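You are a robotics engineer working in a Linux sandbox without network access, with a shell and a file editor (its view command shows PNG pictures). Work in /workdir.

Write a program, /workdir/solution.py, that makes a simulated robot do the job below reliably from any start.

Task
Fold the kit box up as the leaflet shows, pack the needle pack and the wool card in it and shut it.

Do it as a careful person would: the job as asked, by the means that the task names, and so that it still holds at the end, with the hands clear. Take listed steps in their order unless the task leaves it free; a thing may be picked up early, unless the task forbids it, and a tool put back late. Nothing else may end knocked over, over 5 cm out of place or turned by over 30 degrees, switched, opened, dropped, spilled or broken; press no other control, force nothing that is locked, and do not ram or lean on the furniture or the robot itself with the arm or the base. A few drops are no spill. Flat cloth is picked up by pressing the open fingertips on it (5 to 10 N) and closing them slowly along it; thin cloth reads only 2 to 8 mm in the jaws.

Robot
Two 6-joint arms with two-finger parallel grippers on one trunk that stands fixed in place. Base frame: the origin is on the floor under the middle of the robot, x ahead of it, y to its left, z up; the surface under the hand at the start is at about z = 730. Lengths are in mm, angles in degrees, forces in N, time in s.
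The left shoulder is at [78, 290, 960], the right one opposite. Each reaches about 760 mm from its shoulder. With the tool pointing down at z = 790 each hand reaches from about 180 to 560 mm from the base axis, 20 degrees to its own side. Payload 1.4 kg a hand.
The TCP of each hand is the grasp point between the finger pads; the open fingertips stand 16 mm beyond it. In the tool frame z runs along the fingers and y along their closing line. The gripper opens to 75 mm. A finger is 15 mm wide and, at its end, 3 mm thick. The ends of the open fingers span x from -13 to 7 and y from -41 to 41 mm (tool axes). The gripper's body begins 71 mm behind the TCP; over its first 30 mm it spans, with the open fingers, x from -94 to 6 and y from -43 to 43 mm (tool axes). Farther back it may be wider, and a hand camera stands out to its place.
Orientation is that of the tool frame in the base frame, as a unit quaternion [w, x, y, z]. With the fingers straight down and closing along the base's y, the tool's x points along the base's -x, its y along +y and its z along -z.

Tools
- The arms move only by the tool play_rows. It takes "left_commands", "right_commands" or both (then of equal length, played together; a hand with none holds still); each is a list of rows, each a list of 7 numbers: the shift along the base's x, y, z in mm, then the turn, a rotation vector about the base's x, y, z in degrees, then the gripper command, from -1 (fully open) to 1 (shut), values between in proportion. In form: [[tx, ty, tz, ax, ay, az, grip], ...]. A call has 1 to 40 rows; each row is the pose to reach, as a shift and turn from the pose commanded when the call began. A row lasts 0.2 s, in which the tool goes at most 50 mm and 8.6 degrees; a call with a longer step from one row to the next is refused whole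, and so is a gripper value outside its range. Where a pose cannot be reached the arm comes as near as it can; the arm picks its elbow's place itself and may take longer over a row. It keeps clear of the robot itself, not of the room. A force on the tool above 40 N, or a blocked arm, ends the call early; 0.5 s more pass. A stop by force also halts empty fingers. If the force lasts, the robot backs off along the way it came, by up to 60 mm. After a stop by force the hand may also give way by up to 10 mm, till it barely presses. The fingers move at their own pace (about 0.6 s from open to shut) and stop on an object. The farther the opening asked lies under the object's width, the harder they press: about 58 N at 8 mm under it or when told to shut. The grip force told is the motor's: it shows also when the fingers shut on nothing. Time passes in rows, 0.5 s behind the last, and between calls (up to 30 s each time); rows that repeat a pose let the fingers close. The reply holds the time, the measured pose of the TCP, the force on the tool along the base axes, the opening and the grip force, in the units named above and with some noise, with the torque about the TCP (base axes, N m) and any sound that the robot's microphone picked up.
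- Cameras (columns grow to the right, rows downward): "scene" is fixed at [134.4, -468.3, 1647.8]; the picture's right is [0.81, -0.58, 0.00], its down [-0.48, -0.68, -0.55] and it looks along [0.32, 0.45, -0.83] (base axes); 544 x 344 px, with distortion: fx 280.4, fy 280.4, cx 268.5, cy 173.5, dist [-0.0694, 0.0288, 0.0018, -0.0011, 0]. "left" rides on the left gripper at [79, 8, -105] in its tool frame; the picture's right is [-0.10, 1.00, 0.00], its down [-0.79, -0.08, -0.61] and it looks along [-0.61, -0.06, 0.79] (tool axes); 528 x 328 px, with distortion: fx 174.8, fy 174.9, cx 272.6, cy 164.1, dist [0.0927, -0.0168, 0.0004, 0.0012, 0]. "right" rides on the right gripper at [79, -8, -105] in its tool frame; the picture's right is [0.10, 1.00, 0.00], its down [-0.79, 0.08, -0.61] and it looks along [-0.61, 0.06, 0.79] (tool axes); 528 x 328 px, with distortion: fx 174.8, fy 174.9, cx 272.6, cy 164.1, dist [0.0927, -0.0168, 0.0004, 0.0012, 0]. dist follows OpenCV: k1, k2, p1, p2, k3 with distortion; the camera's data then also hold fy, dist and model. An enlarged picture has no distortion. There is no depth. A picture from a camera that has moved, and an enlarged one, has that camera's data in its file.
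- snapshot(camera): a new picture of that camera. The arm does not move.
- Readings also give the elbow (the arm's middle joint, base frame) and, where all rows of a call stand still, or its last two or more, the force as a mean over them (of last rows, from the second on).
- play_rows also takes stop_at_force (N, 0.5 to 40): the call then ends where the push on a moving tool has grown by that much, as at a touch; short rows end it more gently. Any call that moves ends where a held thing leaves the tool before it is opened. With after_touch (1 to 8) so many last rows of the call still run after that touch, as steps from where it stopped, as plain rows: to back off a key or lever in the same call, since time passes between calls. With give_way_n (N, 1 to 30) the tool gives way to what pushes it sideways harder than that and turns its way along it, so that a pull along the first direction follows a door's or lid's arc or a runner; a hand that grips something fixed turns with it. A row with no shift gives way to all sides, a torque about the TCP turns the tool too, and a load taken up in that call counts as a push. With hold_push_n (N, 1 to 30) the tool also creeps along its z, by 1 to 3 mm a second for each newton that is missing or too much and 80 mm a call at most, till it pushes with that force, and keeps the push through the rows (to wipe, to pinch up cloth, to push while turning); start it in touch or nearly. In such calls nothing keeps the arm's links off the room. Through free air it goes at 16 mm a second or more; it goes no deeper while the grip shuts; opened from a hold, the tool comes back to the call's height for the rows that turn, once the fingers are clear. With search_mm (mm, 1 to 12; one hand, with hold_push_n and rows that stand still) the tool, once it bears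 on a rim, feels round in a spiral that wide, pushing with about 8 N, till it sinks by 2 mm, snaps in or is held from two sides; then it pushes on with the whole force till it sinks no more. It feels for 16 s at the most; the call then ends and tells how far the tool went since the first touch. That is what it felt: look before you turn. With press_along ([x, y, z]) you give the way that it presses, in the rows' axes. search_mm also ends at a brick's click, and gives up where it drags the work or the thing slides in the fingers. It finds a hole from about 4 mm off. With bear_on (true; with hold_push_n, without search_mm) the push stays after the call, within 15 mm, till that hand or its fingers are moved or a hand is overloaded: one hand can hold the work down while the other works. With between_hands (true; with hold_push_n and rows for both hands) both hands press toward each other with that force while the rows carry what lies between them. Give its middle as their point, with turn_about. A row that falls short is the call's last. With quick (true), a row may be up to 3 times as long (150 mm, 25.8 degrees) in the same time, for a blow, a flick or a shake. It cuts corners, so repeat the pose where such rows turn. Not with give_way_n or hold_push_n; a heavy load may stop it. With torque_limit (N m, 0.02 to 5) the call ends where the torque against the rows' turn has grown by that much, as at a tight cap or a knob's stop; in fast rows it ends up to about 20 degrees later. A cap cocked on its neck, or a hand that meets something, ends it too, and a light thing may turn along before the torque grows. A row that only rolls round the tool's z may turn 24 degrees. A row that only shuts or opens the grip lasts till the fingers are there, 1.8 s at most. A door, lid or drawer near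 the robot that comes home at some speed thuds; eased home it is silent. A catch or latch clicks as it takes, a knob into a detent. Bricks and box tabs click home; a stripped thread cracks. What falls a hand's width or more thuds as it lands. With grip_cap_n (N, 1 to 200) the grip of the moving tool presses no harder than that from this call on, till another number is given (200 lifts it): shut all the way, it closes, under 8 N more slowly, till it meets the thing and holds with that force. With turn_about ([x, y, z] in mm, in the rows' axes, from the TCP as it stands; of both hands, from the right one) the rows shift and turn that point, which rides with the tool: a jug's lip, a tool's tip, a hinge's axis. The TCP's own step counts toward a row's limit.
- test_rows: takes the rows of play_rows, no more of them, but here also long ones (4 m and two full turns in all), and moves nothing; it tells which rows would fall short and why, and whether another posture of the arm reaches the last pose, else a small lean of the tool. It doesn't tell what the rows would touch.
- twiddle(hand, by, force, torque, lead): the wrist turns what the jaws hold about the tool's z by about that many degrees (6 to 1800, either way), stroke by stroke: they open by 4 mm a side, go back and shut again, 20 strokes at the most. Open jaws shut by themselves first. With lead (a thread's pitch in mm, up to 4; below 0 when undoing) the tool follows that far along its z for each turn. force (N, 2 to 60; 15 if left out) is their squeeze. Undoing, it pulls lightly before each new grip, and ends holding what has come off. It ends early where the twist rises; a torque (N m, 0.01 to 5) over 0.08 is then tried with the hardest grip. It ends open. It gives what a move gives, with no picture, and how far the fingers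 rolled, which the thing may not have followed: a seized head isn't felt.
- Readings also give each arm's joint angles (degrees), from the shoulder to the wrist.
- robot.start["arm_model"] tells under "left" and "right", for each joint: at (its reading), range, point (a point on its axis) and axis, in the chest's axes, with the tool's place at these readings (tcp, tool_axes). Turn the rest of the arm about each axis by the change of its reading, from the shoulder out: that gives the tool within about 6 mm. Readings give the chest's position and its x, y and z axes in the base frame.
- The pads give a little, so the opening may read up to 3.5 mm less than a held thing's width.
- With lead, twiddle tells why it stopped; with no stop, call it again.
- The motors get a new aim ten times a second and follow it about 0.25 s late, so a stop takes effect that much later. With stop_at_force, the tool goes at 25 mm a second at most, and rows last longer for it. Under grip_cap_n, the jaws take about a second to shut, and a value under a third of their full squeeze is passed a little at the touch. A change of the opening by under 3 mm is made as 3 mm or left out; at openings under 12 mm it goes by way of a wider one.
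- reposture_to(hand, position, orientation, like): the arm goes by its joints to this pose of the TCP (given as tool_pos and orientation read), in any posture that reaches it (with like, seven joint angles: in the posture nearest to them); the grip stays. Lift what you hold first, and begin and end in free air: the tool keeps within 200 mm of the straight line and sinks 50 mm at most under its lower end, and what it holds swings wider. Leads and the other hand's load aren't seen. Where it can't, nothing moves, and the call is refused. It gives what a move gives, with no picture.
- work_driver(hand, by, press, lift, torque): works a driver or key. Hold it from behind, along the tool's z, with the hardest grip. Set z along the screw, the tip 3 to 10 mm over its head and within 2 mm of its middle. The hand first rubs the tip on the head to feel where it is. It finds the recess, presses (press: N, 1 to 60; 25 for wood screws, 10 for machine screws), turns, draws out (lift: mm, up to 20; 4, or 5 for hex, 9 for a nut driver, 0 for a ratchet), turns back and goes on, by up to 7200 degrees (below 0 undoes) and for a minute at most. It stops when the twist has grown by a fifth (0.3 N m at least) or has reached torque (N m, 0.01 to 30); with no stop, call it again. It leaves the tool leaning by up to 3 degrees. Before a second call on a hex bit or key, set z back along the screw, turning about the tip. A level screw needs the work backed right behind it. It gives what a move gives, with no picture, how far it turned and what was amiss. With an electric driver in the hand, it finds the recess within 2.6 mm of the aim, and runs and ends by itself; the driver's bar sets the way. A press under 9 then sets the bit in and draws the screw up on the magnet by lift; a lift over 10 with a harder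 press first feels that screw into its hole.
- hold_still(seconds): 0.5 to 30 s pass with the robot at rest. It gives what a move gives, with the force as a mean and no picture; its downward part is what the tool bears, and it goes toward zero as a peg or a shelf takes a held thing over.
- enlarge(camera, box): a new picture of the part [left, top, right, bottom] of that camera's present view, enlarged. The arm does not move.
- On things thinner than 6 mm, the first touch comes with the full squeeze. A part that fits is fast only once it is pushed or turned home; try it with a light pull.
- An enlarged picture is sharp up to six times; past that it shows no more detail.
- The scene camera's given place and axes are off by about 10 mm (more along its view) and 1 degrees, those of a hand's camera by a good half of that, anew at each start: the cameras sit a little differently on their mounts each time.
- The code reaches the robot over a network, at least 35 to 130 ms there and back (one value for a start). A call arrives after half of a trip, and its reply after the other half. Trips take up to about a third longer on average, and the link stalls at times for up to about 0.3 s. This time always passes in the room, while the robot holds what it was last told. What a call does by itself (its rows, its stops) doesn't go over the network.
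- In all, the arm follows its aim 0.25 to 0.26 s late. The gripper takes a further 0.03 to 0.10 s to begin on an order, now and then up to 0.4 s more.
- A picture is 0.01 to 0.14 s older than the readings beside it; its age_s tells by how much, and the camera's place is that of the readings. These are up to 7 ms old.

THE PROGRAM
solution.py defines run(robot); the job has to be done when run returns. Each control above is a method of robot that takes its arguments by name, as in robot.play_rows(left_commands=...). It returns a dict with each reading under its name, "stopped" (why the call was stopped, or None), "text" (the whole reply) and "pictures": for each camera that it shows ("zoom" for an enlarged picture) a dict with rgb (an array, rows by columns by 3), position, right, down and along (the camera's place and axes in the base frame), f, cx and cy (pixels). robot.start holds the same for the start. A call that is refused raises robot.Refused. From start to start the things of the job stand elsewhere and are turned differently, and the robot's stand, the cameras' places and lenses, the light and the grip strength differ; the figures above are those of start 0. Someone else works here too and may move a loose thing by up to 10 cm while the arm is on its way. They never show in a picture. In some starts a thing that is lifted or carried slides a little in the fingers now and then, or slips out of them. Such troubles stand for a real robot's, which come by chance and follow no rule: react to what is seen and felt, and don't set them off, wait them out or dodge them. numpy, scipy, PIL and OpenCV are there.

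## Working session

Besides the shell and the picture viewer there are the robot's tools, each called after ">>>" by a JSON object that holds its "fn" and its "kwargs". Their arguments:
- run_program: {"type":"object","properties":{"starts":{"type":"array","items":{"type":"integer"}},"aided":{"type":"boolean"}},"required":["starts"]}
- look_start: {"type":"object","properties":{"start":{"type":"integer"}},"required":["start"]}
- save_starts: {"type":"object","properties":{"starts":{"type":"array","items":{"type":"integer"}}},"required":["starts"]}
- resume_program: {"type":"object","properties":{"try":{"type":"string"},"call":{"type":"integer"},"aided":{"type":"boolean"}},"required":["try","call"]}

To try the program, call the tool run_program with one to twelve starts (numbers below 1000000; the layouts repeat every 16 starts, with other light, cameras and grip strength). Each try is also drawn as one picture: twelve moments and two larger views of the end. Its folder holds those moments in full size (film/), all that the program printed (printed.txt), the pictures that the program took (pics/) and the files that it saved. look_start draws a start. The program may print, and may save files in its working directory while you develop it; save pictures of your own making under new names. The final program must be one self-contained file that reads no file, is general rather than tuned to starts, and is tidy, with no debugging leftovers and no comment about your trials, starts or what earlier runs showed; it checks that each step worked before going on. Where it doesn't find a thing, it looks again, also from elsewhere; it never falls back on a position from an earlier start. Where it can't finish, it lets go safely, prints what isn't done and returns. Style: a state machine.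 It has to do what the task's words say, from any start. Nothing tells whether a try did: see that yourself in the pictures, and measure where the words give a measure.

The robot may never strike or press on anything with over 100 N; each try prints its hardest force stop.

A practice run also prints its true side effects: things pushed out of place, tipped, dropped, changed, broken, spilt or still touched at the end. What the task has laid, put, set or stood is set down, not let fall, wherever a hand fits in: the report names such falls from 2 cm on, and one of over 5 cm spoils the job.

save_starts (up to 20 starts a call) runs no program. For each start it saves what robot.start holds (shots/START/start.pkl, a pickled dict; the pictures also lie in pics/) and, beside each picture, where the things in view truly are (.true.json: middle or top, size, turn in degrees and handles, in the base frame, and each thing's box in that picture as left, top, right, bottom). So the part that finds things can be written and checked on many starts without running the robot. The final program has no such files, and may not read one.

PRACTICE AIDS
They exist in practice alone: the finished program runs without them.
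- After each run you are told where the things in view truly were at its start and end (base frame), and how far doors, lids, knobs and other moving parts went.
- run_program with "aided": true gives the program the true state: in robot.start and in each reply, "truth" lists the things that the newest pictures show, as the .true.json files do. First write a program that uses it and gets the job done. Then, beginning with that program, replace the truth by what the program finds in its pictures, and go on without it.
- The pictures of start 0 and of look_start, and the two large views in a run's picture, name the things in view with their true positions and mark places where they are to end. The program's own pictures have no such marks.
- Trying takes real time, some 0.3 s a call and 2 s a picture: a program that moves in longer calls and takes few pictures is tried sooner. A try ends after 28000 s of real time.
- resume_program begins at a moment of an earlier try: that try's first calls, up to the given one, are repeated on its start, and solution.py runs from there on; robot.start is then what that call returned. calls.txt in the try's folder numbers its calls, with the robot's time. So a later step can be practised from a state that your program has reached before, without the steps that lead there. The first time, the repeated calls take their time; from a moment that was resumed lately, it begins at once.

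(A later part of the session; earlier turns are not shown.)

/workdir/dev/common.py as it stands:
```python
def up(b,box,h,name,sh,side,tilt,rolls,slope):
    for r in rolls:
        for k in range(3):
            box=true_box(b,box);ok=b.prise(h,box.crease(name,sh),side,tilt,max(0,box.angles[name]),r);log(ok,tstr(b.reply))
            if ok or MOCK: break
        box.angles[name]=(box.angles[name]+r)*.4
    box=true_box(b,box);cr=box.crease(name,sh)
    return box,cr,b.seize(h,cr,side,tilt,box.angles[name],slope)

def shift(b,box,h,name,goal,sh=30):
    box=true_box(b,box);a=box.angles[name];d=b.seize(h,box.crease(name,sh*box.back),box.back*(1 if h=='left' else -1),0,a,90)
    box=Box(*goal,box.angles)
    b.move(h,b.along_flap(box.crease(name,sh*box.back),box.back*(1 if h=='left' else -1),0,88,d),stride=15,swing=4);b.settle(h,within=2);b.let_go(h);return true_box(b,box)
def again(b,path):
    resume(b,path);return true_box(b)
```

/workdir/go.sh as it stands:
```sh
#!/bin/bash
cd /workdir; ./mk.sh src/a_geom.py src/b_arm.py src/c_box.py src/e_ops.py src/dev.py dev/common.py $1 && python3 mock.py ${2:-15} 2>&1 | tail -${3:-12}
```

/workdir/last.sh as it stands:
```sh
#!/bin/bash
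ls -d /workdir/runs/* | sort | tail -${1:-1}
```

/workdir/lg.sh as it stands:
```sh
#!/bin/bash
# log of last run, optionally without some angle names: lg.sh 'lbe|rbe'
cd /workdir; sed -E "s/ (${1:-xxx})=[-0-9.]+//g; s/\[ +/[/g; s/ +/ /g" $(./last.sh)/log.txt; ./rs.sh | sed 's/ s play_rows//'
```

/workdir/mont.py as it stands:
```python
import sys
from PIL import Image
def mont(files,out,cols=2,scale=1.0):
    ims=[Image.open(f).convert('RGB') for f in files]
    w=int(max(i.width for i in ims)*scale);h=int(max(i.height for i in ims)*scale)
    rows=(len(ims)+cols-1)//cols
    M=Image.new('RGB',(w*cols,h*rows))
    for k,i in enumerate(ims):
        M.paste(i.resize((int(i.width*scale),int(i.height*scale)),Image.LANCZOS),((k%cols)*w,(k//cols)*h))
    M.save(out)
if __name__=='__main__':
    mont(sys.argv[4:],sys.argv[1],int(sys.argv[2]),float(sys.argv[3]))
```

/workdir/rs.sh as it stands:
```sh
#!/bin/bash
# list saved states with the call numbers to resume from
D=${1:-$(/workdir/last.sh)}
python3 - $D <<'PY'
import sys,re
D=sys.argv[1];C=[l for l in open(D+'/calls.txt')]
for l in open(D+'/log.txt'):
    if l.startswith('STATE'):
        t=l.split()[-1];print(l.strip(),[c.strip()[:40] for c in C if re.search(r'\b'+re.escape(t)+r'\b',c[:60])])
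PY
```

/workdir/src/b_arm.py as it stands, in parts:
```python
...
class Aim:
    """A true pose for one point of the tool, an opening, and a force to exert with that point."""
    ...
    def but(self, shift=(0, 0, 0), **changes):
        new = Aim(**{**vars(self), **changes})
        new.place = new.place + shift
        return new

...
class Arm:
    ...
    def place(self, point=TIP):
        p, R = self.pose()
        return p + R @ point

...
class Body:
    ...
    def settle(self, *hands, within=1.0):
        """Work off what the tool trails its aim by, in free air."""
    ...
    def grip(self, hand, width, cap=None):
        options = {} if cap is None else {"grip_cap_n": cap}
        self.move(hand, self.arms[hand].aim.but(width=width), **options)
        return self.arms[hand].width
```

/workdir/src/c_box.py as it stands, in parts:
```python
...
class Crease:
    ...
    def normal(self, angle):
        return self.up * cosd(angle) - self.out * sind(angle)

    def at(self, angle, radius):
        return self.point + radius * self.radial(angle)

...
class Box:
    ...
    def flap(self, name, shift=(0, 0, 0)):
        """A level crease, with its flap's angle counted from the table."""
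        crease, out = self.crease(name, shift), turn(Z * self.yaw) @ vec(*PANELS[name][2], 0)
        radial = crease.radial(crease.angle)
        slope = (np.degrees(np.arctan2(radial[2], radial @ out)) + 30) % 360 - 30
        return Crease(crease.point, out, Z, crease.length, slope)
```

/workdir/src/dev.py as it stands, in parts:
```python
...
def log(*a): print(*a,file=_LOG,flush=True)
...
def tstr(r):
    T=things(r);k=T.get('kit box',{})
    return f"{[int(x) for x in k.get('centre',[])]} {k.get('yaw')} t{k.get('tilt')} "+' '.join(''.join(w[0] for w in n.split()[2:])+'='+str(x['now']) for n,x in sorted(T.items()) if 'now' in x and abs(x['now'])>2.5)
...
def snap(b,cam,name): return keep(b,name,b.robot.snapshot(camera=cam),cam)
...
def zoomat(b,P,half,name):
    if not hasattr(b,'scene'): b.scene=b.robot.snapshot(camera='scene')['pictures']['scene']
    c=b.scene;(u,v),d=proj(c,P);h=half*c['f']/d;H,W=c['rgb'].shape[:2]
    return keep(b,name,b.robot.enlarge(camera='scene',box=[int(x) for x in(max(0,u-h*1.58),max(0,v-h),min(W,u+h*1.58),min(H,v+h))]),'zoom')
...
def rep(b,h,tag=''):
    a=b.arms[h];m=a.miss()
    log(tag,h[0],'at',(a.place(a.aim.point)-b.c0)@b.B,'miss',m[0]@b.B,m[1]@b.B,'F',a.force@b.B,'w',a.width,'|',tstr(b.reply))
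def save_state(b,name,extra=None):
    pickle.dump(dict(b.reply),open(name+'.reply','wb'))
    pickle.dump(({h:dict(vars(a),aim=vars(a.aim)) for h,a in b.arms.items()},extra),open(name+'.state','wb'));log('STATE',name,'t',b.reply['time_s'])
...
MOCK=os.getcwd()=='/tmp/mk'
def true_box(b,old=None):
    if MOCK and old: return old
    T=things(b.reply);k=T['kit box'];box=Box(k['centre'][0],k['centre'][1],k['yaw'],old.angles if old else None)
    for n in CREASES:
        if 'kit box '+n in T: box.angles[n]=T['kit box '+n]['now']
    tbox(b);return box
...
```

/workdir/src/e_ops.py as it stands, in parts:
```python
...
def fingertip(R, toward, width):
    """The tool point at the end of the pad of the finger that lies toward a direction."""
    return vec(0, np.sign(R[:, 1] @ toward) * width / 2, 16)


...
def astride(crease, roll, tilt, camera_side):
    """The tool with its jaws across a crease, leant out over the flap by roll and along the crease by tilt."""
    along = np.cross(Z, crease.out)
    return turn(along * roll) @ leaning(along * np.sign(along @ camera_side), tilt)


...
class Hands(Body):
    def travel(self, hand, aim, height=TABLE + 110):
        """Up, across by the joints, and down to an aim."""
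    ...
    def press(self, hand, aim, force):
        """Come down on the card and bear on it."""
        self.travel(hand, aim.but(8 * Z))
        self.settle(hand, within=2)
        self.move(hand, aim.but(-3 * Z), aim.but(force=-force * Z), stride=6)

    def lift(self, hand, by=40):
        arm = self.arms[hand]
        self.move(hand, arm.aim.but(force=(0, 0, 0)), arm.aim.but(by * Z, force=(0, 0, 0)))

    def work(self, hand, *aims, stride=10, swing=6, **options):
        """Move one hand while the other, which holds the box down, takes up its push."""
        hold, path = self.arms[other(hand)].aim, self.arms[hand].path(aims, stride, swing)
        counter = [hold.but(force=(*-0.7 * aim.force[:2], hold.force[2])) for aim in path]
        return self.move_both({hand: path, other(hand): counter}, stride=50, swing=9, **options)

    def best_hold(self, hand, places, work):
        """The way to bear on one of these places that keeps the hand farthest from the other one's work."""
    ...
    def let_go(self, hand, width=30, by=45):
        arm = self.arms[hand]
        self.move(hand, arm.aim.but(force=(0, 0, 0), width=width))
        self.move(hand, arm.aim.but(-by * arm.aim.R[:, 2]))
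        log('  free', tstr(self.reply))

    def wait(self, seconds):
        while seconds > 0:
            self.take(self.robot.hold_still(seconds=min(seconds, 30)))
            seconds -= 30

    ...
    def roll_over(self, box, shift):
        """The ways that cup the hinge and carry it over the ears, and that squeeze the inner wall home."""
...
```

```bash
cd /workdir && ./lg.sh 'lbe|rbe'; d=$(./last.sh); python3 mont.py v/a.png 2 1 $d/z0.png $d/l0.png
```

```text
hold left 27 [-0. 45. 3.] [-0.1 -0.5 -0.9]
carry r at [-19.7 -100.1 73.6] miss [-0.3 0.8 3.1] [-0.3 0.1 0.3] F [-0.3 -1. 0.1] w 42.2 | [365, 35, 731] 2.0 t0 fw=65.4 iw=26.5 lfe=86.4 ls=85.9 rfe=87.7 rs=88.8
carry r at [-18.7 -82.6 60.8] miss [-1.3 4.8 7.3] [1.2 -0.1 0.5] F [-0.7 -1.4 0.5] w 42.2 | [365, 35, 731] 2.0 t0 fw=83.3 iw=26.5 lfe=88.8 ls=85.9 rfe=89.1 rs=88.8
carry r at [-23.1 -95.8 31.6] miss [3.1 14. 5.6] [1.2 -1.1 0.8] F [-3. -12.7 3.9] w 41.6 | [363, 40, 731] 1.0 t0 fw=91.3 iw=30.8 lfe=106.2 ls=85.5 rfe=110.5 rs=88.4 wt=12.2
STATE carried t 517.1
squeeze0 r at [-23. -78.4 47.1] miss [3. 10.9 0.8] [-0.3 -1.9 0.7] F [-2. -12.5 6.5] w 37.3 | [363, 40, 731] 1.0 t0 fw=91.4 iw=32.9 lfe=107.4 ls=85.4 rfe=114.4 rs=88.3 wt=14.6
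squeeze1 r at [-22.9 -75.2 50.7] miss [2.9 7.1 -7.6] [-0.7 -2.3 0.8] F [-0.5 -12. 10.5] w 30.7 | [363, 40, 731] 1.0 t0 fw=91.5 iw=34.3 lfe=107.6 ls=85.4 rfe=114.9 rs=88.2 wt=29.1
squeeze2 r at [-22.5 -71.5 52.9] miss [2.5 1.3 -14.2] [-1.6 -1.7 0.8] F [-2.4 -10.8 13.2] w 22.8 | [363, 40, 731] 1.0 t0 fw=91.4 iw=34.3 lfe=107.3 ls=85.4 rfe=114.0 rs=88.2 wt=42.1
squeeze3 r at [-22. -66.9 54.3] miss [2. -6.1 -18.8] [-2.5 -0.8 0.1] F [-0.6 -6.8 12. ] w 15.8 | [363, 41, 731] 1.0 t0 fw=91.3 iw=34.3 lfe=106.0 ls=85.3 rfe=111.5 rs=88.2 wt=57.8
squeeze4 r at [-21. -58.5 54.2] miss [1. -17. -20.2] [-4. -0.6 -0.3] F [-3.3 -6.5 11. ] w 10.2 | [363, 41, 731] 1.0 t0 fw=91.2 iw=34.9 lfe=102.7 ls=85.3 rfe=107.6 rs=88.2 wt=59.0
shut r at [-20. -58. 55.3] miss [0. -17.5 -21.3] [-3.8 -0.4 -0. ] F [-1.8 -5.8 10.1] w 0.0 | [363, 41, 731] 1.0 t0 fw=91.1 iw=30.0 lfe=101.3 ls=85.3 rfe=105.5 rs=88.2 wt=59.4
hard r at [-20. -57.9 55.3] miss [0. -17.6 -21.3] [-3.8 -0.4 -0. ] F [-0.6 -5.4 10.9] w 0.0 | [363, 41, 731] 1.0 t0 fw=91.1 iw=30.0 lfe=101.2 ls=85.2 rfe=105.5 rs=88.2 wt=59.4
STATE squeezed t 525.8
STATE carried t 517.1 ['266 517.1']
STATE squeezed t 525.8 ['273 525.8']
```

View /workdir/v/a.png

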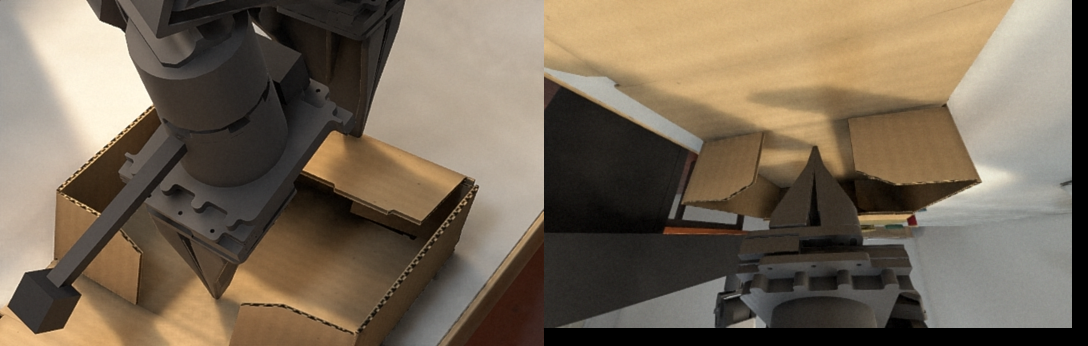

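```bash
cd /workdir && for r in 034 035 036; do echo == $r; sed -E "s/ (lbe|rbe)=[-0-9.]+//g; s/\[ +/[/g; s/ +/ /g; s/miss .* F/F/" runs/${r}_start15/log.txt | tail -17 | cut -c1-170; done
```

```text
== 034
eased r at [-20.5 -110.8 44.3] F [1.6 2. -1.7] w 2.0 | [362, 28, 731] 5.0 t0 fw=46.6 iw=45.8 lfe=81.3 ls=78.2 rfe=81.2 rs=80.4
 free [362, 28, 731] 5.0 t0 fw=45.6 iw=45.8 lfe=81.3 ls=78.2 rfe=81.2 rs=80.4
STATE pulled t 669.8
first [-20. -130.9 71.8]
carry0 r at [-22.6 -96.1 73.7] F [2.2 0.2 0.2] w 38.9 | [362, 28, 731] 5.0 t0 fw=54.8 iw=60.4 lfe=81.3 ls=78.2 rfe=81.2 rs=80.4 wt=3.9
carry4 r at [-24.1 -76. 62.6] F [-0.1 -1. 1.8] w 38.9 | [362, 28, 731] 5.0 t0 fw=61.4 iw=91.1 lfe=81.6 ls=78.1 rfe=82.5 rs=79.8 wt=7.0
carry8 r at [-23.7 -73.4 39.7] F [-1.3 -4.4 0. ] w 39.3 | [362, 29, 731] 5.0 t0 fw=91.4 iw=68.9 lfe=95.0 ls=77.2 rfe=95.9 rs=78.9 wt=4.7
STATE cupped t 678.2
squeeze0 r at [-23.9 -72. 41.6] F [-2.7 -8.3 3.5] w 33.0 | [362, 29, 731] 5.0 t0 fw=93.2 iw=77.4 lfe=104.3 ls=77.4 rfe=107.5 rs=78.7 wt=8.2
squeeze3 r at [-23.7 -68.4 48.5] F [-0.8 -8.8 11.5] w 28.1 | [362, 29, 731] 5.0 t0 fw=93.1 iw=82.1 lfe=104.0 ls=77.8 rfe=106.4 rs=78.8 wt=5.9
squeeze6 r at [-23.8 -61.6 55. ] F [-2.4 -8.8 15.9] w 25.1 | [362, 29, 731] 5.0 t0 fw=93.2 iw=81.6 lfe=105.0 ls=78.7 rfe=106.5 rs=78.8 wt=8.5
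shut r at [-23.8 -63.6 54.9] F [-1.5 -8.1 16.1] w 20.8 | [362, 30, 731] 5.0 t0 fw=93.0 iw=83.2 lfe=105.7 ls=79.7 rfe=106.6 rs=79.8 wt=9.5
hard r at [-23.8 -67.3 57.5] F [-1. -7.5 16. ] w 0.0 | [362, 30, 731] 5.0 t0 fw=94.1 iw=77.8 lfe=115.2 ls=79.7 rfe=116.8 rs=79.7 wt=12.9
STATE squeezed t 689.4
down r at [-24.8 -68.9 52.7] F [-2.3 -7.7 30.8] w 0.0 | [362, 30, 731] 5.0 t0 fw=94.1 iw=77.0 lfe=115.3 ls=79.8 rfe=116.9 rs=79.8 wt=13.6
 free [362, 30, 731] 5.0 t0 fw=67.8 iw=75.3 lfe=84.3 ls=79.8 rfe=84.3 rs=79.8 wt=5.4
STATE front t 694.8
== 035
carry r at [-24.8 -73. 59.4] F [0.4 -3.1 5.4] w 33.3 | [362, 28, 731] 5.0 t0 fw=65.0 iw=95.4 lfe=87.4 ls=78.1 rfe=83.4 rs=79.5 wt=7.8
squeeze0 r at [-24.3 -75.2 46.8] F [0.1 -2.8 9.1] w 31.0 | [362, 28, 731] 5.0 t0 fw=75.7 iw=95.1 lfe=102.5 ls=79.4 rfe=95.9 rs=79.8 wt=7.5
squeeze1 r at [-24.3 -69. 46.7] F [-1.7 -3. 7.7] w 31.0 | [362, 28, 731] 5.0 t0 fw=82.9 iw=95.2 lfe=112.7 ls=82.2 rfe=105.8 rs=81.9 wt=7.3
squeeze2 r at [-24.6 -62.5 45.1] F [-1.1 -2.4 7.3] w 30.0 | [362, 28, 731] 5.0 t0 fw=90.9 iw=97.4 lfe=124.4 ls=87.6 rfe=116.7 rs=85.9 wt=4.7
squeeze3 r at [-24.9 -61.4 47.6] F [-1.7 -5.2 12.3] w 27.4 | [362, 29, 731] 5.0 t0 fw=91.5 iw=98.0 lfe=125.3 ls=88.3 rfe=117.5 rs=86.4 wt=4.4
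squeeze4 r at [-24.9 -60.6 49.9] F [-1.1 -5.4 13.4] w 26.1 | [362, 29, 731] 5.0 t0 fw=91.4 iw=98.4 lfe=125.3 ls=88.7 rfe=117.2 rs=86.7 wt=4.5
squeeze5 r at [-24.7 -60.5 50.4] F [-1.7 -7.4 15. ] w 25.7 | [362, 29, 731] 5.0 t0 fw=91.4 iw=98.5 lfe=125.3 ls=89.1 rfe=116.9 rs=86.9 wt=4.9
shut r at [-24.8 -60.7 50.3] F [-1.8 -6.3 15.3] w 24.8 | [362, 29, 731] 5.0 t0 fw=91.4 iw=99.7 lfe=125.0 ls=90.1 rfe=116.1 rs=87.6 wt=4.9
hard r at [-18.6 -42.2 35.2] F [-0.9 -4. 11. ] w 0.0 | [362, 30, 731] 5.0 t0 fw=89.6 iw=119.1 lfe=89.5 ls=84.2 rfe=89.6 rs=84.4 wt=10.4
STATE squeezed t 691.9
down r at [-13.2 -33.6 5.5] F [0.5 2.9 3.3] w 0.0 | [362, 30, 731] 5.0 t0 fw=89.9 iw=123.8 lfe=89.6 ls=85.2 rfe=89.6 rs=85.2 wt=12.6
 free [359, 3, 731] 5.0 t0 fw=52.2 iw=60.3 lfe=82.0 ls=83.0 rfe=82.1 rs=83.1 wt=3.8
STATE front t 697.6
== 036
carry r at [-24.1 -76.3 40.3] F [-1.1 -2. 0. ] w 42.2 | [362, 28, 731] 5.0 t0 fw=88.9 iw=66.1 lfe=89.3 ls=77.2 rfe=89.3 rs=79.0 wt=4.7
squeeze0 r at [-24. -61.4 52.4] F [-0.3 -2.5 0.5] w 39.3 | [362, 28, 731] 5.0 t0 fw=90.5 iw=72.0 lfe=90.9 ls=77.2 rfe=90.8 rs=79.0 wt=5.0
squeeze1 r at [-23.8 -61.6 50.7] F [-0.1 -6.8 4.5] w 31.4 | [362, 29, 731] 5.0 t0 fw=90.7 iw=84.2 lfe=91.1 ls=77.8 rfe=91.3 rs=78.9 wt=5.9
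squeeze2 r at [-23.9 -61.9 50.9] F [-1.2 -7.6 12.7] w 26.1 | [362, 29, 731] 5.0 t0 fw=90.6 iw=94.0 lfe=90.4 ls=78.8 rfe=90.6 rs=79.0 wt=3.7
squeeze3 r at [-23.8 -61.3 52.3] F [-1.5 -7.5 13. ] w 23.4 | [362, 29, 731] 5.0 t0 fw=90.7 iw=97.0 lfe=91.0 ls=79.7 rfe=91.0 rs=79.7 wt=6.0
squeeze4 r at [-23.9 -61.7 51.8] F [-2.2 -7.6 8.9] w 22.4 | [362, 29, 731] 5.0 t0 fw=90.7 iw=99.2 lfe=91.0 ls=80.0 rfe=91.0 rs=80.0 wt=6.1
shut r at [-23.9 -64. 51.6] F [-1.1 -7.5 10.2] w 16.5 | [362, 29, 731] 5.0 t0 fw=90.7 iw=107.1 lfe=90.9 ls=81.5 rfe=90.9 rs=81.5 wt=7.0
hard r at [-24.2 -65.2 51.4] F [-1.1 -8.8 9.8] w 13.9 | [362, 29, 731] 5.0 t0 fw=90.6 iw=111.0 lfe=90.7 ls=81.9 rfe=90.7 rs=81.9 wt=6.8
STATE squeezed t 689.0
down r at [-24.5 -66.4 49.3] F [-1.5 -8.1 29.3] w 11.9 | [362, 29, 731] 5.0 t0 fw=90.6 iw=115.1 lfe=90.5 ls=82.6 rfe=90.5 rs=82.6 wt=6.7
 free [361, 30, 731] 5.0 t0 fw=52.5 iw=62.5 lfe=81.7 ls=81.6 rfe=82.2 rs=83.1 wt=4.4
STATE front t 694.8
```

```bash
cd /workdir && cat > dev/e22.py <<'E'
def run(robot):
    b=Hands(robot);box=again(b,'038_start15/pulled')
    h='right';o='left';sh=-20*box.away;side=-box.away
    if MOCK: box=box.but({'front wall':50,'inner wall':20})
    carry,squeeze=b.roll_over(box,sh)
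    b.lift(o,80);log(tstr(b.reply))
    b.press(o,b.best_hold(o,[box.place(x,35,3) for x in(-15,0,15)],carry+squeeze),17);log(tstr(b.reply))
    box=true_box(b,box);rest=box.angles['front wall'];iw=box.angles['inner wall'];way=[]
    for front,total,push in((rest,rest+iw,0),(65,65+iw+5,1),(78,78+iw+12,2),(88,135,2.5),(88,150,2.5),(88,165,2.5),(88,180,2.5)):
        f=box.but({'front wall':front,'wall top':4,'inner wall':total-front-4}).flap('inner wall',sh)
        R=astride(f,40,0,side);way.append(Aim(f.at(total,33)-1.5*f.normal(total),R,46,fingertip(R,box.back,48),push*f.normal(total)))
    b.travel(h,way[0].but(-15*box.back));b.settle(h,within=2);save_state(b,'ready')
    for i,w in enumerate(way):
        b.work(h,w);rep(b,h,'carry')
        if i in(0,2,4,6): snap(b,'right',f'c{i}')
    save_state(b,'carried')
    for i in range(5):
        b.work(h,squeeze[i],stride=5,swing=4,grip_cap_n=20);rep(b,h,f'squeeze{i}')
    b.grip(h,0);rep(b,h,'shut');b.grip(h,0,cap=200);rep(b,h,'hard');save_state(b,'squeezed')
    zoomat(b,box.place(0,-60,30),100,'z0');snap(b,'right','l0')
E
./go.sh dev/e22.py 038_start15/pulled
```

```text
mock ok 26 calls
```

>>> {"fn": "resume_program", "kwargs": {"try": "038_start15", "call": 258, "aided": true}}

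```text
start 15: the program ran to its end; ended at 533 s after 29 calls; force stops 0; side effects: kit box is still touched; kit box front is still touched; kit box inner is still touched; picture: runs/040_start15/film.png
truly, at the start (base frame, mm): kit box middle [443.0, 50.0, 731.0], turned -23.0 degrees; needle pack middle [490.0, -221.0, 740.0], turned -45.0 degrees; kit box inside top [443.0, 52.0, 733.0], turned -23.0 degrees; wool card middle [515.0, 435.0, 739.0], turned -1.0 degrees; kit box left back ear middle [379.0, 187.0, 731.0], turned to 0.0 degrees (shut 90.0, open 0.0); kit box left lid wing middle [427.0, 276.0, 731.0], turned to 0.0 degrees (shut 90.0, open 0.0); kit box back wall middle [482.0, 144.0, 731.0], turned to -0.0 degrees (shut 90.0, open 0.0); kit box left side middle [339.0, 93.0, 731.0], turned to -0.0 degrees (shut 90.0, open 0.0); kit box lid middle [520.0, 234.0, 731.0], turned to 0.0 degrees (shut 90.0, open 0.0); kit box left front ear middle [300.0, -1.0, 731.0], turned to -0.0 degrees (shut 90.0, open 0.0); kit box inner wall middle [381.0, -97.0, 731.0], turned to -0.0 degrees (shut 90.0, open 0.0); kit box wall top middle [392.0, -71.0, 731.0], turned to -0.0 degrees (shut 90.0, open 0.0); kit box front wall middle [403.0, -44.0, 731.0], turned to -0.0 degrees (shut 90.0, open 0.0); kit box lid flap middle [556.0, 319.0, 731.0], turned to 0.0 degrees (shut 90.0, open 0.0); kit box right back ear middle [585.0, 100.0, 731.0], turned to 0.0 degrees (shut 90.0, open 0.0); kit box right lid wing middle [615.0, 197.0, 731.0], turned to 0.0 degrees (shut 90.0, open 0.0)
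truly, at the end (base frame, mm): kit box middle [365.0, 36.0, 731.0], turned 2.0 degrees; needle pack middle [489.0, -231.0, 740.0], turned -39.0 degrees; kit box inside top [365.0, 37.0, 733.0], turned 2.0 degrees; wool card middle [515.0, 435.0, 739.0], turned -1.0 degrees; kit box wall top middle [368.0, -38.0, 785.0], turned to 34.9 degrees (shut 90.0, open 0.0); kit box inner wall middle [367.0, -29.0, 764.0], turned to 127.4 degrees (shut 90.0, open 0.0); kit box front wall middle [368.0, -41.0, 757.0], turned to 90.5 degrees (shut 90.0, open 0.0); kit box left front ear middle [309.0, -40.0, 758.0], turned to 89.9 degrees (shut 90.0, open 0.0); kit box left back ear middle [303.0, 112.0, 758.0], turned to 79.6 degrees (shut 90.0, open 0.0); kit box back wall middle [362.0, 138.0, 731.0], turned to 0.1 degrees (shut 90.0, open 0.0); kit box left side middle [277.0, 33.0, 757.0], turned to 87.1 degrees (shut 90.0, open 0.0); kit box right front ear middle [425.0, -36.0, 758.0], turned to 90.0 degrees (shut 90.0, open 0.0); kit box right back ear middle [421.0, 114.0, 758.0], turned to 83.6 degrees (shut 90.0, open 0.0); kit box right side middle [452.0, 39.0, 757.0], turned to 88.8 degrees (shut 90.0, open 0.0); kit box lid middle [359.0, 235.0, 732.0], turned to -0.1 degrees (shut 90.0, open 0.0); kit box left lid wing middle [257.0, 234.0, 732.0], turned to 0.2 degrees (shut 90.0, open 0.0)
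truly, parts that move: kit box left back ear turns from 90 (shut) to 0 (open) degrees: 0 at the start, 0 to 79.6 on the way, 79.6 at the end; kit box left lid wing turns from 90 (shut) to 0 (open) degrees: 0 at the start, 0 to 0.2 on the way, 0.2 at the end; kit box back wall turns from 90 (shut) to 0 (open) degrees: -0 at the start, -0 to 0.1 on the way, 0.1 at the end; kit box left side turns from 90 (shut) to 0 (open) degrees: -0 at the start, -0 to 87.1 on the way, 87.1 at the end; kit box lid turns from 90 (shut) to 0 (open) degrees: 0 at the start, -0.1 to 0 on the way, -0.1 at the end; kit box left front ear turns from 90 (shut) to 0 (open) degrees: -0 at the start, -0 to 90.3 on the way, 89.9 at the end; kit box inner wall turns from 90 (shut) to 0 (open) degrees: -0 at the start, -0 to 129.6 on the way, 127.4 at the end; kit box wall top turns from 90 (shut) to 0 (open) degrees: -0 at the start, -0 to 34.9 on the way, 34.9 at the end
```

```bash
cd /workdir && ./lg.sh 'lbe|rbe'; d=$(./last.sh); python3 mont.py v/a.png 3 .9 $d/c?.png $d/l0.png $d/z0.png
```

```text
[366, 35, 732] 2.0 t0 fw=47.8 iw=25.6 lfe=84.7 rfe=86.2
hold left 18 [-15. 35. 3.] [0.2 -0.5 -0.9]
[365, 35, 731] 2.0 t0 fw=47.8 iw=25.6 lfe=84.7 ls=85.9 rfe=86.2 rs=89.1
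STATE ready t 515.7
carry r at [-20.4 -126.9 75.3] miss [0.4 0.9 0.6] [-0.1 -0.3 -0.1] F [-0.6 0.6 -0.1] w 46.2 | [365, 35, 731] 2.0 t0 fw=47.8 iw=25.6 lfe=84.7 ls=85.9 rfe=86.2 rs=89.1
carry r at [-20.7 -99.4 87. ] miss [0.7 0.6 0.3] [-0.2 -0.3 -0.1] F [-0.3 -0.7 -1.2] w 46.2 | [365, 35, 731] 2.0 t0 fw=66.0 iw=25.9 lfe=86.4 ls=85.9 rfe=87.7 rs=88.8
carry r at [-19.9 -75.2 89. ] miss [-0.1 0. -0.2] [-0.6 0.2 -0. ] F [-0.9 -1.8 1.4] w 46.2 | [365, 35, 731] 2.0 t0 fw=80.1 iw=27.9 lfe=88.3 ls=85.9 rfe=88.8 rs=88.8
carry r at [-19.9 -55.5 81.6] miss [-0.1 -0.2 2.3] [0.3 0. 0.1] F [-2.2 -2.8 1.4] w 46.2 | [365, 35, 731] 2.0 t0 fw=90.5 iw=34.3 lfe=90.0 ls=85.9 rfe=90.0 rs=88.8 wt=5.4
carry r at [-20.1 -50.3 77. ] miss [0.1 0. 0.2] [0.1 0.1 -0. ] F [-0.9 -2.6 3.5] w 46.2 | [365, 35, 731] 2.0 t0 fw=90.5 iw=42.8 lfe=90.1 ls=85.9 rfe=90.0 rs=88.8 wt=9.4
carry r at [-19.8 -47.2 71.6] miss [-0.2 0.7 -2.2] [-0.1 -0.2 0.2] F [-1.6 -1.1 5.8] w 46.2 | [365, 35, 731] 2.0 t0 fw=90.5 iw=50.6 lfe=90.1 ls=85.9 rfe=90.0 rs=88.8 wt=12.6
carry r at [-19.7 -44.8 64.9] miss [-0.3 -0.3 -3.9] [-0.6 -0.1 0.1] F [-1.1 -1.5 5.7] w 46.5 | [365, 35, 731] 2.0 t0 fw=90.5 iw=62.5 lfe=90.1 ls=85.9 rfe=90.1 rs=88.8 wt=14.1
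STATE carried t 523.3
squeeze0 r at [-20.9 -60.7 51.9] miss [1.9 -6.7 -4. ] [-2.1 0.2 -0.9] F [0.8 -1.8 5.3] w 38.6 | [365, 35, 731] 2.0 t0 fw=90.5 iw=63.0 lfe=90.3 ls=85.9 rfe=90.3 rs=88.8 wt=11.9
squeeze1 r at [-20. -62.1 47.4] miss [1. -6. -4.3] [-2.3 -0.4 -0.3] F [0. -5.4 4.8] w 31.4 | [365, 35, 731] 2.0 t0 fw=90.5 iw=83.5 lfe=90.3 ls=85.9 rfe=90.3 rs=88.8 wt=13.8
squeeze2 r at [-20. -63.5 42.9] miss [1. -6.8 -4.1] [-2. -0.1 -0.4] F [-1.6 -4.6 5.6] w 23.8 | [365, 35, 731] 2.0 t0 fw=90.5 iw=110.6 lfe=90.3 ls=85.9 rfe=90.3 rs=88.8 wt=10.7
squeeze3 r at [-20. -65.8 40.3] miss [1. -7.3 -4.8] [-2.3 0.1 0.1] F [-2.5 -6.7 5. ] w 16.8 | [365, 35, 731] 2.0 t0 fw=90.5 iw=129.1 lfe=90.0 ls=86.1 rfe=90.0 rs=88.8 wt=13.8
squeeze4 r at [-19.9 -65.8 40.1] miss [0.9 -9.8 -6.1] [-2.4 -0.2 0.1] F [-1. -6.5 5.3] w 16.2 | [365, 36, 731] 2.0 t0 fw=90.5 iw=129.4 lfe=89.9 ls=86.3 rfe=90.0 rs=88.8 wt=15.5
shut r at [-19.9 -65.8 40.1] miss [0.9 -9.8 -6.1] [-2.4 -0.2 0.1] F [-1.1 -6.7 4.6] w 16.2 | [365, 36, 731] 2.0 t0 fw=90.5 iw=129.6 lfe=89.9 ls=86.4 rfe=90.0 rs=88.8 wt=15.5
hard r at [-20.3 -67.5 39.9] miss [1.3 -8. -5.9] [-2. -0.2 0. ] F [-1.5 -7.3 4.2] w 11.6 | [365, 36, 731] 2.0 t0 fw=90.5 iw=128.5 lfe=89.9 ls=86.9 rfe=90.1 rs=88.8 wt=30.5
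STATE squeezed t 532.2
STATE ready t 515.7 ['266 515.7']
STATE carried t 523.3 ['276 523.3']
STATE squeezed t 532.2 ['284 532.2']
```

View /workdir/v/a.png

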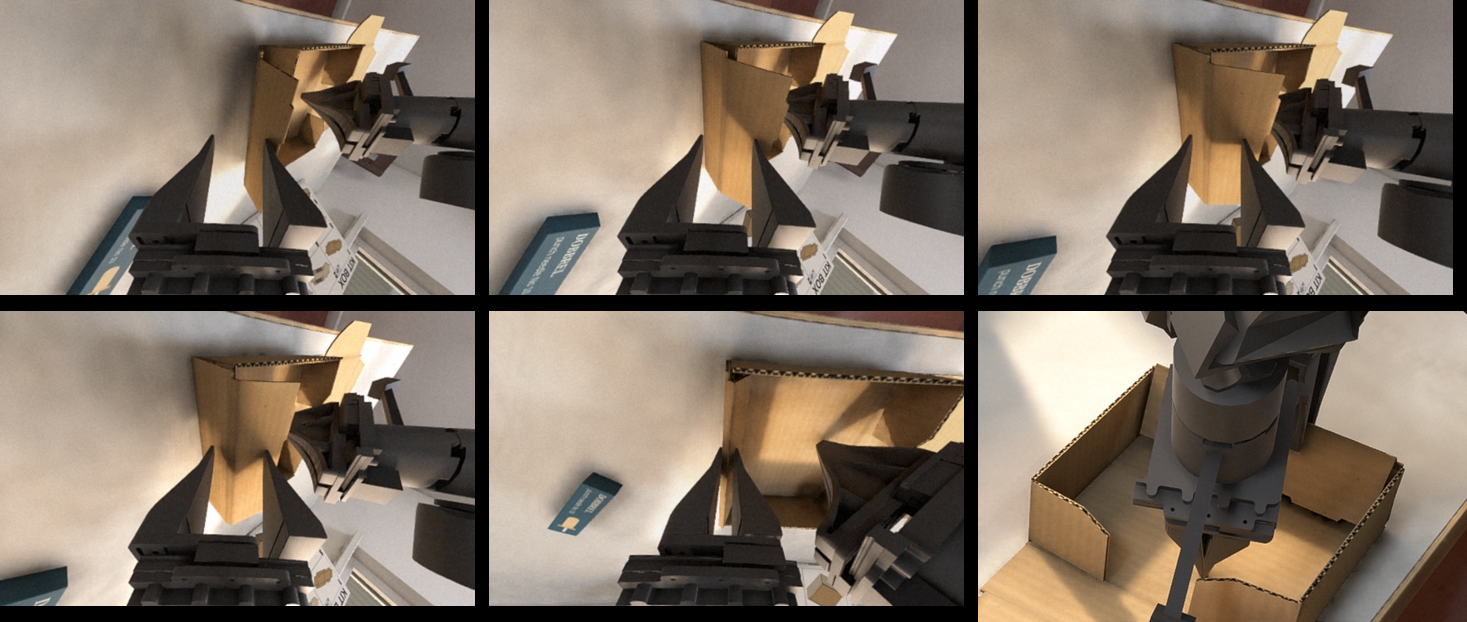

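```bash
cd /workdir && cat > dev/e23.py <<'E'
def run(robot):
    b=Hands(robot);box=again(b,'040_start15/squeezed')
    h='right';o='left';sh=-20*box.away;side=-box.away
    f=box.flap('inner wall',sh);R=astride(f,0,0,side)
    def at(z,w,down=0,v=-70): return Aim(box.place(-20,v,z),R,w,force=4*box.back-down*Z)
    b.work(h,at(36,26),grip_cap_n=200);rep(b,h,'open')
    b.work(h,at(20,28));rep(b,h,'deep')
    b.work(h,at(20,0,5),grip_cap_n=20);rep(b,h,'20N');b.wait(1);rep(b,h,'20N')
    b.work(h,at(20,0,5),grip_cap_n=200);rep(b,h,'58N');b.wait(1);rep(b,h,'58N')
    b.work(h,at(20,0,20));rep(b,h,'down');snap(b,'right','c0')
    b.work(h,at(20,0,20),grip_cap_n=8);rep(b,h,'light');b.wait(1);rep(b,h,'light')
    b.work(h,at(20,0,20),grip_cap_n=200);rep(b,h,'58N');snap(b,'right','c1')
    b.work(h,at(20,0,0));b.let_go(h,30,60);zoomat(b,box.place(0,-60,30),100,'z0')
E
./go.sh dev/e23.py 040_start15/squeezed
```

```text
mock ok 10 calls
```

>>> {"fn": "resume_program", "kwargs": {"try": "040_start15", "call": 284, "aided": true}}

```text
start 15: the program ran to its end; ended at 550 s after 17 calls; force stops 0; side effects: kit box is still touched; picture: runs/041_start15/film.png
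truly, at the start (base frame, mm): kit box middle [443.0, 50.0, 731.0], turned -23.0 degrees; needle pack middle [490.0, -221.0, 740.0], turned -45.0 degrees; kit box inside top [443.0, 52.0, 733.0], turned -23.0 degrees; wool card middle [515.0, 435.0, 739.0], turned -1.0 degrees; kit box left back ear middle [379.0, 187.0, 731.0], turned to 0.0 degrees (shut 90.0, open 0.0); kit box left lid wing middle [427.0, 276.0, 731.0], turned to 0.0 degrees (shut 90.0, open 0.0); kit box back wall middle [482.0, 144.0, 731.0], turned to -0.0 degrees (shut 90.0, open 0.0); kit box left side middle [339.0, 93.0, 731.0], turned to -0.0 degrees (shut 90.0, open 0.0); kit box lid middle [520.0, 234.0, 731.0], turned to 0.0 degrees (shut 90.0, open 0.0); kit box left front ear middle [300.0, -1.0, 731.0], turned to -0.0 degrees (shut 90.0, open 0.0); kit box inner wall middle [381.0, -97.0, 731.0], turned to -0.0 degrees (shut 90.0, open 0.0); kit box wall top middle [392.0, -71.0, 731.0], turned to -0.0 degrees (shut 90.0, open 0.0); kit box front wall middle [403.0, -44.0, 731.0], turned to -0.0 degrees (shut 90.0, open 0.0); kit box lid flap middle [556.0, 319.0, 731.0], turned to 0.0 degrees (shut 90.0, open 0.0); kit box right back ear middle [585.0, 100.0, 731.0], turned to 0.0 degrees (shut 90.0, open 0.0); kit box right lid wing middle [615.0, 197.0, 731.0], turned to 0.0 degrees (shut 90.0, open 0.0)
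truly, at the end (base frame, mm): kit box middle [364.0, 36.0, 731.0], turned 2.0 degrees; needle pack middle [489.0, -231.0, 740.0], turned -39.0 degrees; kit box inside top [364.0, 38.0, 733.0], turned 2.0 degrees; wool card middle [515.0, 435.0, 739.0], turned -1.0 degrees; kit box inner wall middle [367.0, -49.0, 787.0], turned to 74.5 degrees (shut 90.0, open 0.0); kit box left back ear middle [302.0, 112.0, 758.0], turned to 79.6 degrees (shut 90.0, open 0.0); kit box wall top middle [367.0, -72.0, 775.0], turned to 33.4 degrees (shut 90.0, open 0.0); kit box back wall middle [361.0, 138.0, 732.0], turned to 0.1 degrees (shut 90.0, open 0.0); kit box left front ear middle [308.0, -41.0, 758.0], turned to 85.9 degrees (shut 90.0, open 0.0); kit box front wall middle [367.0, -57.0, 752.0], turned to 52.2 degrees (shut 90.0, open 0.0); kit box left side middle [277.0, 33.0, 757.0], turned to 88.1 degrees (shut 90.0, open 0.0); kit box right back ear middle [420.0, 114.0, 757.0], turned to 83.6 degrees (shut 90.0, open 0.0); kit box right front ear middle [424.0, -37.0, 757.0], turned to 86.7 degrees (shut 90.0, open 0.0); kit box right side middle [451.0, 38.0, 757.0], turned to 89.1 degrees (shut 90.0, open 0.0); kit box lid middle [358.0, 235.0, 732.0], turned to -0.2 degrees (shut 90.0, open 0.0); kit box left lid wing middle [256.0, 235.0, 732.0], turned to 0.2 degrees (shut 90.0, open 0.0)
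truly, parts that move: kit box left back ear turns from 90 (shut) to 0 (open) degrees: 0 at the start, 0 to 79.6 on the way, 79.6 at the end; kit box left lid wing turns from 90 (shut) to 0 (open) degrees: 0 at the start, 0 to 0.2 on the way, 0.2 at the end; kit box back wall turns from 90 (shut) to 0 (open) degrees: -0 at the start, -0 to 0.3 on the way, 0.1 at the end; kit box left side turns from 90 (shut) to 0 (open) degrees: -0 at the start, -0 to 88.1 on the way, 88.1 at the end; kit box lid turns from 90 (shut) to 0 (open) degrees: 0 at the start, -0.2 to 0 on the way, -0.2 at the end; kit box left front ear turns from 90 (shut) to 0 (open) degrees: -0 at the start, -0 to 90.3 on the way, 85.9 at the end; kit box inner wall turns from 90 (shut) to 0 (open) degrees: -0 at the start, -0 to 129.6 on the way, 74.5 at the end; kit box wall top turns from 90 (shut) to 0 (open) degrees: -0 at the start, -0 to 60.1 on the way, 33.4 at the end
```

```bash
cd /workdir && ./lg.sh 'lbe|rbe|lfe|rfe|ls|rs'; d=$(./last.sh); python3 mont.py v/a.png 3 .9 $d/c?.png $d/z0.png
```

```text
open r at [-19.6 -62.4 40.2] miss [-0.4 -7.6 -4.2] [-1.6 0.2 0.1] F [-0.9 -4.2 1.2] w 26.4 | [365, 36, 731] 2.0 t0 fw=90.5 iw=111.9 wt=17.3
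deep r at [-20. -63. 33.1] miss [-0. -7. -13.1] [-2. 0.7 0.1] F [-0.3 -2.5 4.1] w 26.4 | [365, 36, 731] 2.0 t0 fw=90.5 iw=118.7 wt=19.8
20N r at [-20.1 -66.5 25.8] miss [0.1 -3.5 -5.8] [-0.9 0.7 -0.1] F [-0.7 -4.9 8.6] w 18.5 | [365, 36, 731] 2.0 t0 fw=90.5 iw=128.1 wt=29.1
20N r at [-20.9 -67.9 24. ] miss [0.9 -2.1 -4. ] [-0.7 0.7 -0.1] F [0. -4.2 8.4] w 14.2 | [365, 36, 731] 2.0 t0 fw=90.5 iw=126.1 wt=40.2
58N r at [-21.2 -70.2 22.7] miss [1.2 0.2 -2.7] [-0.1 0.6 -0.2] F [0.1 -4.1 6.9] w 8.2 | [365, 36, 731] 2.0 t0 fw=90.6 iw=122.8 wt=56.3
58N r at [-21. -70.4 22.6] miss [1. 0.4 -2.6] [-0. 0.6 -0.1] F [0.5 -3.2 7.3] w 8.2 | [365, 36, 731] 2.0 t0 fw=90.6 iw=122.0 wt=57.3
down r at [-21.3 -71. 20.8] miss [1.3 1. -0.8] [0.1 0.6 -0.3] F [-0. -4.1 25.2] w 8.2 | [365, 36, 731] 2.0 t0 fw=90.5 iw=121.4 wt=58.0
light r at [-20.7 -72. 0.6] miss [0.7 2. 19.4] [0.6 0.5 -0. ] F [0.1 -3.2 17.4] w 8.9 | [365, 36, 731] 2.0 t0 fw=90.5 iw=119.8 wt=59.6
light r at [-20.7 -72. 0.5] miss [0.7 2. 19.5] [0.6 0.5 -0. ] F [0.8 -2.7 16.2] w 8.9 | [365, 36, 731] 2.0 t0 fw=90.5 iw=119.4 wt=60.1
58N r at [-20.8 -72. 0.6] miss [0.8 2. 19.4] [0.6 0.5 -0. ] F [-0.3 -3.3 16.2] w 8.2 | [365, 36, 731] 2.0 t0 fw=90.5 iw=119.5 wt=60.0
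 free [364, 36, 731] 2.0 t0 fw=52.2 iw=74.8 wt=33.4
```

```bash
cd /workdir && cat > dev/e24.py <<'E'
def run(robot):
    b=Hands(robot);box=again(b,'040_start15/carried')
    h='right';o='left';sh=-20*box.away;side=-box.away
    f=box.flap('front wall',sh)
    def cup(z,w,lean,push,down):
        R=astride(f,lean,0,side);return Aim(box.place(-20,-78,z),R,w,fingertip(R,-box.back,w),force=push*box.back-down*Z)
    def at(z,w,down=0,v=-72): return Aim(box.place(-20,v,z),astride(f,0,0,side),w,force=4*box.back-down*Z)
    b.work(h,cup(38,40,45,4,0),grip_cap_n=200);rep(b,h,'cup')
    b.work(h,cup(46,30,45,4,1));b.work(h,cup(50,22,45,4,2));rep(b,h,'narrow')
    for z,d in((48,8),(45,15),(42,22)): b.work(h,cup(z,22,45,4,d));rep(b,h,f'press{d}')
    b.wait(3);rep(b,h,'wait');snap(b,'right','c0');save_state(b,'topped')
    b.work(h,cup(42,22,45,4,2));rep(b,h,'eased')
    b.work(h,cup(34,36,35,4,1));rep(b,h,'wide');b.work(h,cup(30,32,15,4,1),cup(26,26,0,4,2));rep(b,h,'upright')
    b.work(h,at(24,0,4),grip_cap_n=10);b.wait(1);rep(b,h,'10N')
    b.work(h,at(24,0,5),grip_cap_n=200);rep(b,h,'58N');snap(b,'right','c1')
    b.work(h,at(24,0,0));b.let_go(h,30,60);zoomat(b,box.place(0,-60,30),100,'z0')
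E
./go.sh dev/e24.py 040_start15/carried
```

```text
call 8 line 755 arms gap -1
call 10 line 756 arms gap -21
call 11 line 757 arms gap -20
call 12 line 758 arms gap -19
mock ok 14 calls
```

>>> {"fn": "resume_program", "kwargs": {"try": "040_start15", "call": 276, "aided": true}}

```text
start 15: the program ran to its end; ended at 546 s after 20 calls; force stops 0; side effects: kit box inner is still touched; picture: runs/042_start15/film.png
truly, at the start (base frame, mm): kit box middle [443.0, 50.0, 731.0], turned -23.0 degrees; needle pack middle [490.0, -221.0, 740.0], turned -45.0 degrees; kit box inside top [443.0, 52.0, 733.0], turned -23.0 degrees; wool card middle [515.0, 435.0, 739.0], turned -1.0 degrees; kit box left back ear middle [379.0, 187.0, 731.0], turned to 0.0 degrees (shut 90.0, open 0.0); kit box left lid wing middle [427.0, 276.0, 731.0], turned to 0.0 degrees (shut 90.0, open 0.0); kit box back wall middle [482.0, 144.0, 731.0], turned to -0.0 degrees (shut 90.0, open 0.0); kit box left side middle [339.0, 93.0, 731.0], turned to -0.0 degrees (shut 90.0, open 0.0); kit box lid middle [520.0, 234.0, 731.0], turned to 0.0 degrees (shut 90.0, open 0.0); kit box left front ear middle [300.0, -1.0, 731.0], turned to -0.0 degrees (shut 90.0, open 0.0); kit box inner wall middle [381.0, -97.0, 731.0], turned to -0.0 degrees (shut 90.0, open 0.0); kit box wall top middle [392.0, -71.0, 731.0], turned to -0.0 degrees (shut 90.0, open 0.0); kit box front wall middle [403.0, -44.0, 731.0], turned to -0.0 degrees (shut 90.0, open 0.0); kit box lid flap middle [556.0, 319.0, 731.0], turned to 0.0 degrees (shut 90.0, open 0.0); kit box right back ear middle [585.0, 100.0, 731.0], turned to 0.0 degrees (shut 90.0, open 0.0); kit box right lid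 wing middle [615.0, 197.0, 731.0], turned to 0.0 degrees (shut 90.0, open 0.0)
truly, at the end (base frame, mm): kit box middle [364.0, 50.0, 731.0], turned 2.0 degrees; needle pack middle [489.0, -231.0, 740.0], turned -39.0 degrees; kit box inside top [364.0, 52.0, 733.0], turned 2.0 degrees; wool card middle [515.0, 435.0, 739.0], turned -1.0 degrees; kit box inner wall middle [368.0, -36.0, 795.0], turned to 85.3 degrees (shut 90.0, open 0.0); kit box wall top middle [368.0, -55.0, 778.0], turned to 1.7 degrees (shut 90.0, open 0.0); kit box left side middle [278.0, 47.0, 757.0], turned to 90.1 degrees (shut 90.0, open 0.0); kit box left back ear middle [303.0, 126.0, 757.0], turned to 79.6 degrees (shut 90.0, open 0.0); kit box front wall middle [368.0, -40.0, 753.0], turned to 57.7 degrees (shut 90.0, open 0.0); kit box left front ear middle [310.0, -26.0, 757.0], turned to 87.8 degrees (shut 90.0, open 0.0); kit box back wall middle [361.0, 152.0, 731.0], turned to -0.0 degrees (shut 90.0, open 0.0); kit box right back ear middle [420.0, 129.0, 757.0], turned to 83.4 degrees (shut 90.0, open 0.0); kit box right front ear middle [424.0, -22.0, 757.0], turned to 87.8 degrees (shut 90.0, open 0.0); kit box right side middle [451.0, 54.0, 757.0], turned to 90.2 degrees (shut 90.0, open 0.0); kit box lid middle [357.0, 249.0, 731.0], turned to 0.0 degrees (shut 90.0, open 0.0); kit box left lid wing middle [255.0, 249.0, 732.0], turned to 0.2 degrees (shut 90.0, open 0.0)
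truly, parts that move: kit box left back ear turns from 90 (shut) to 0 (open) degrees: 0 at the start, 0 to 79.6 on the way, 79.6 at the end; kit box left lid wing turns from 90 (shut) to 0 (open) degrees: 0 at the start, 0 to 0.2 on the way, 0.2 at the end; kit box back wall turns from 90 (shut) to 0 (open) degrees: -0 at the start, -0.1 to 0.2 on the way, -0 at the end; kit box left side turns from 90 (shut) to 0 (open) degrees: -0 at the start, -0 to 90.1 on the way, 90.1 at the end; kit box lid turns from 90 (shut) to 0 (open) degrees: 0 at the start, -0.2 to 0 on the way, 0 at the end; kit box left front ear turns from 90 (shut) to 0 (open) degrees: -0 at the start, -0 to 90.8 on the way, 87.8 at the end; kit box inner wall turns from 90 (shut) to 0 (open) degrees: -0 at the start, -0 to 141.1 on the way, 85.3 at the end; kit box wall top turns from 90 (shut) to 0 (open) degrees: -0 at the start, -0 to 14.2 on the way, 1.7 at the end
```

```bash
cd /workdir && ./lg.sh 'lbe|rbe|lfe|rfe|ls|rs'; d=$(./last.sh); python3 mont.py v/a.png 3 .9 $d/c?.png $d/z0.png
```

```text
cup r at [-21. -73.8 42.8] miss [1. -4.2 -4.8] [-1.7 0.2 -0.5] F [1.1 -3.7 0.7] w 40.6 | [365, 35, 731] 2.0 t0 fw=90.5 iw=53.7 wt=10.4
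narrow r at [-21.6 -73. 52.9] miss [1.6 -5. -2.9] [-1.9 0.3 -0.7] F [1.1 -1.6 2. ] w 22.4 | [365, 36, 731] 2.0 t0 fw=90.5 iw=47.2 wt=7.2
press8 r at [-21.5 -73.8 50. ] miss [1.5 -4.2 -2. ] [-1.7 0.5 -0.7] F [-0.5 -3.4 10.8] w 22.8 | [365, 36, 731] 2.0 t0 fw=90.5 iw=49.4 wt=8.0
press15 r at [-22.1 -75.1 40. ] miss [2.1 -2.9 5. ] [-1.3 0.1 -0.7] F [-0.2 0.1 12.8] w 23.8 | [365, 36, 731] 2.0 t0 fw=90.1 iw=73.3 wt=14.2
NOTE stopped in row 2 (right hand): the held thing left the tool; the commanded pose is now the measured one []
press22 r at [-20.9 -79.9 49.9] miss [0. 0. 0.] [0. 0. 0.] F [-0.1 -0.3 1.9] w 22.8 | [365, 36, 731] 2.0 t0 fw=88.7 iw=125.9 wt=6.5
wait r at [-20.8 -79.9 49.9] miss [-0.1 0. 0. ] [0.1 0. 0. ] F [-0.2 -0.8 1.8] w 22.8 | [365, 36, 731] 2.0 t0 fw=88.7 iw=125.9 wt=6.5
STATE topped t 533.4
eased r at [-18.8 -74.1 41.2] miss [-1.2 -3.9 0.8] [0.1 0.3 -0.3] F [-0.5 -0.2 1.1] w 22.1 | [366, 50, 731] 2.0 t0 fw=73.4 iw=106.0 wt=3.7
wide r at [-18.6 -65.4 39.4] miss [-1.4 -12.6 -5.4] [-2.5 0.9 -1.2] F [-1.3 -0.2 1.2] w 36.3 | [366, 68, 731] 2.0 t0 fw=70.2 iw=94.8 wt=3.7
upright r at [-15.2 -54.6 42.5] miss [-4.8 -23.4 -16.5] [-6. -0.2 -0.2] F [-1.3 -6.2 9.7] w 26.1 | [369, 67, 731] 2.0 t0 fw=82.2 iw=120.3 wt=6.5
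10N r at [-14.5 -40.7 43.5] miss [-5.5 -31.3 -19.5] [-6.8 0.8 -0.1] F [-0.2 -0.6 11.1] w 21.4 | [369, 67, 731] 2.0 t0 fw=83.3 iw=125.0
58N r at [-13.5 -40.1 41.9] miss [-6.5 -31.9 -17.9] [-6.9 1.2 -0.2] F [0.1 -1.3 12.2] w 10.6 | [369, 67, 732] 2.0 t0 fw=90.5 iw=141.1 wt=9.4
 free [364, 50, 731] 2.0 t0 fw=57.8 iw=85.3
STATE topped t 533.4 ['283 533.4 s hold_still', '284 533.4 s snapshot']
```

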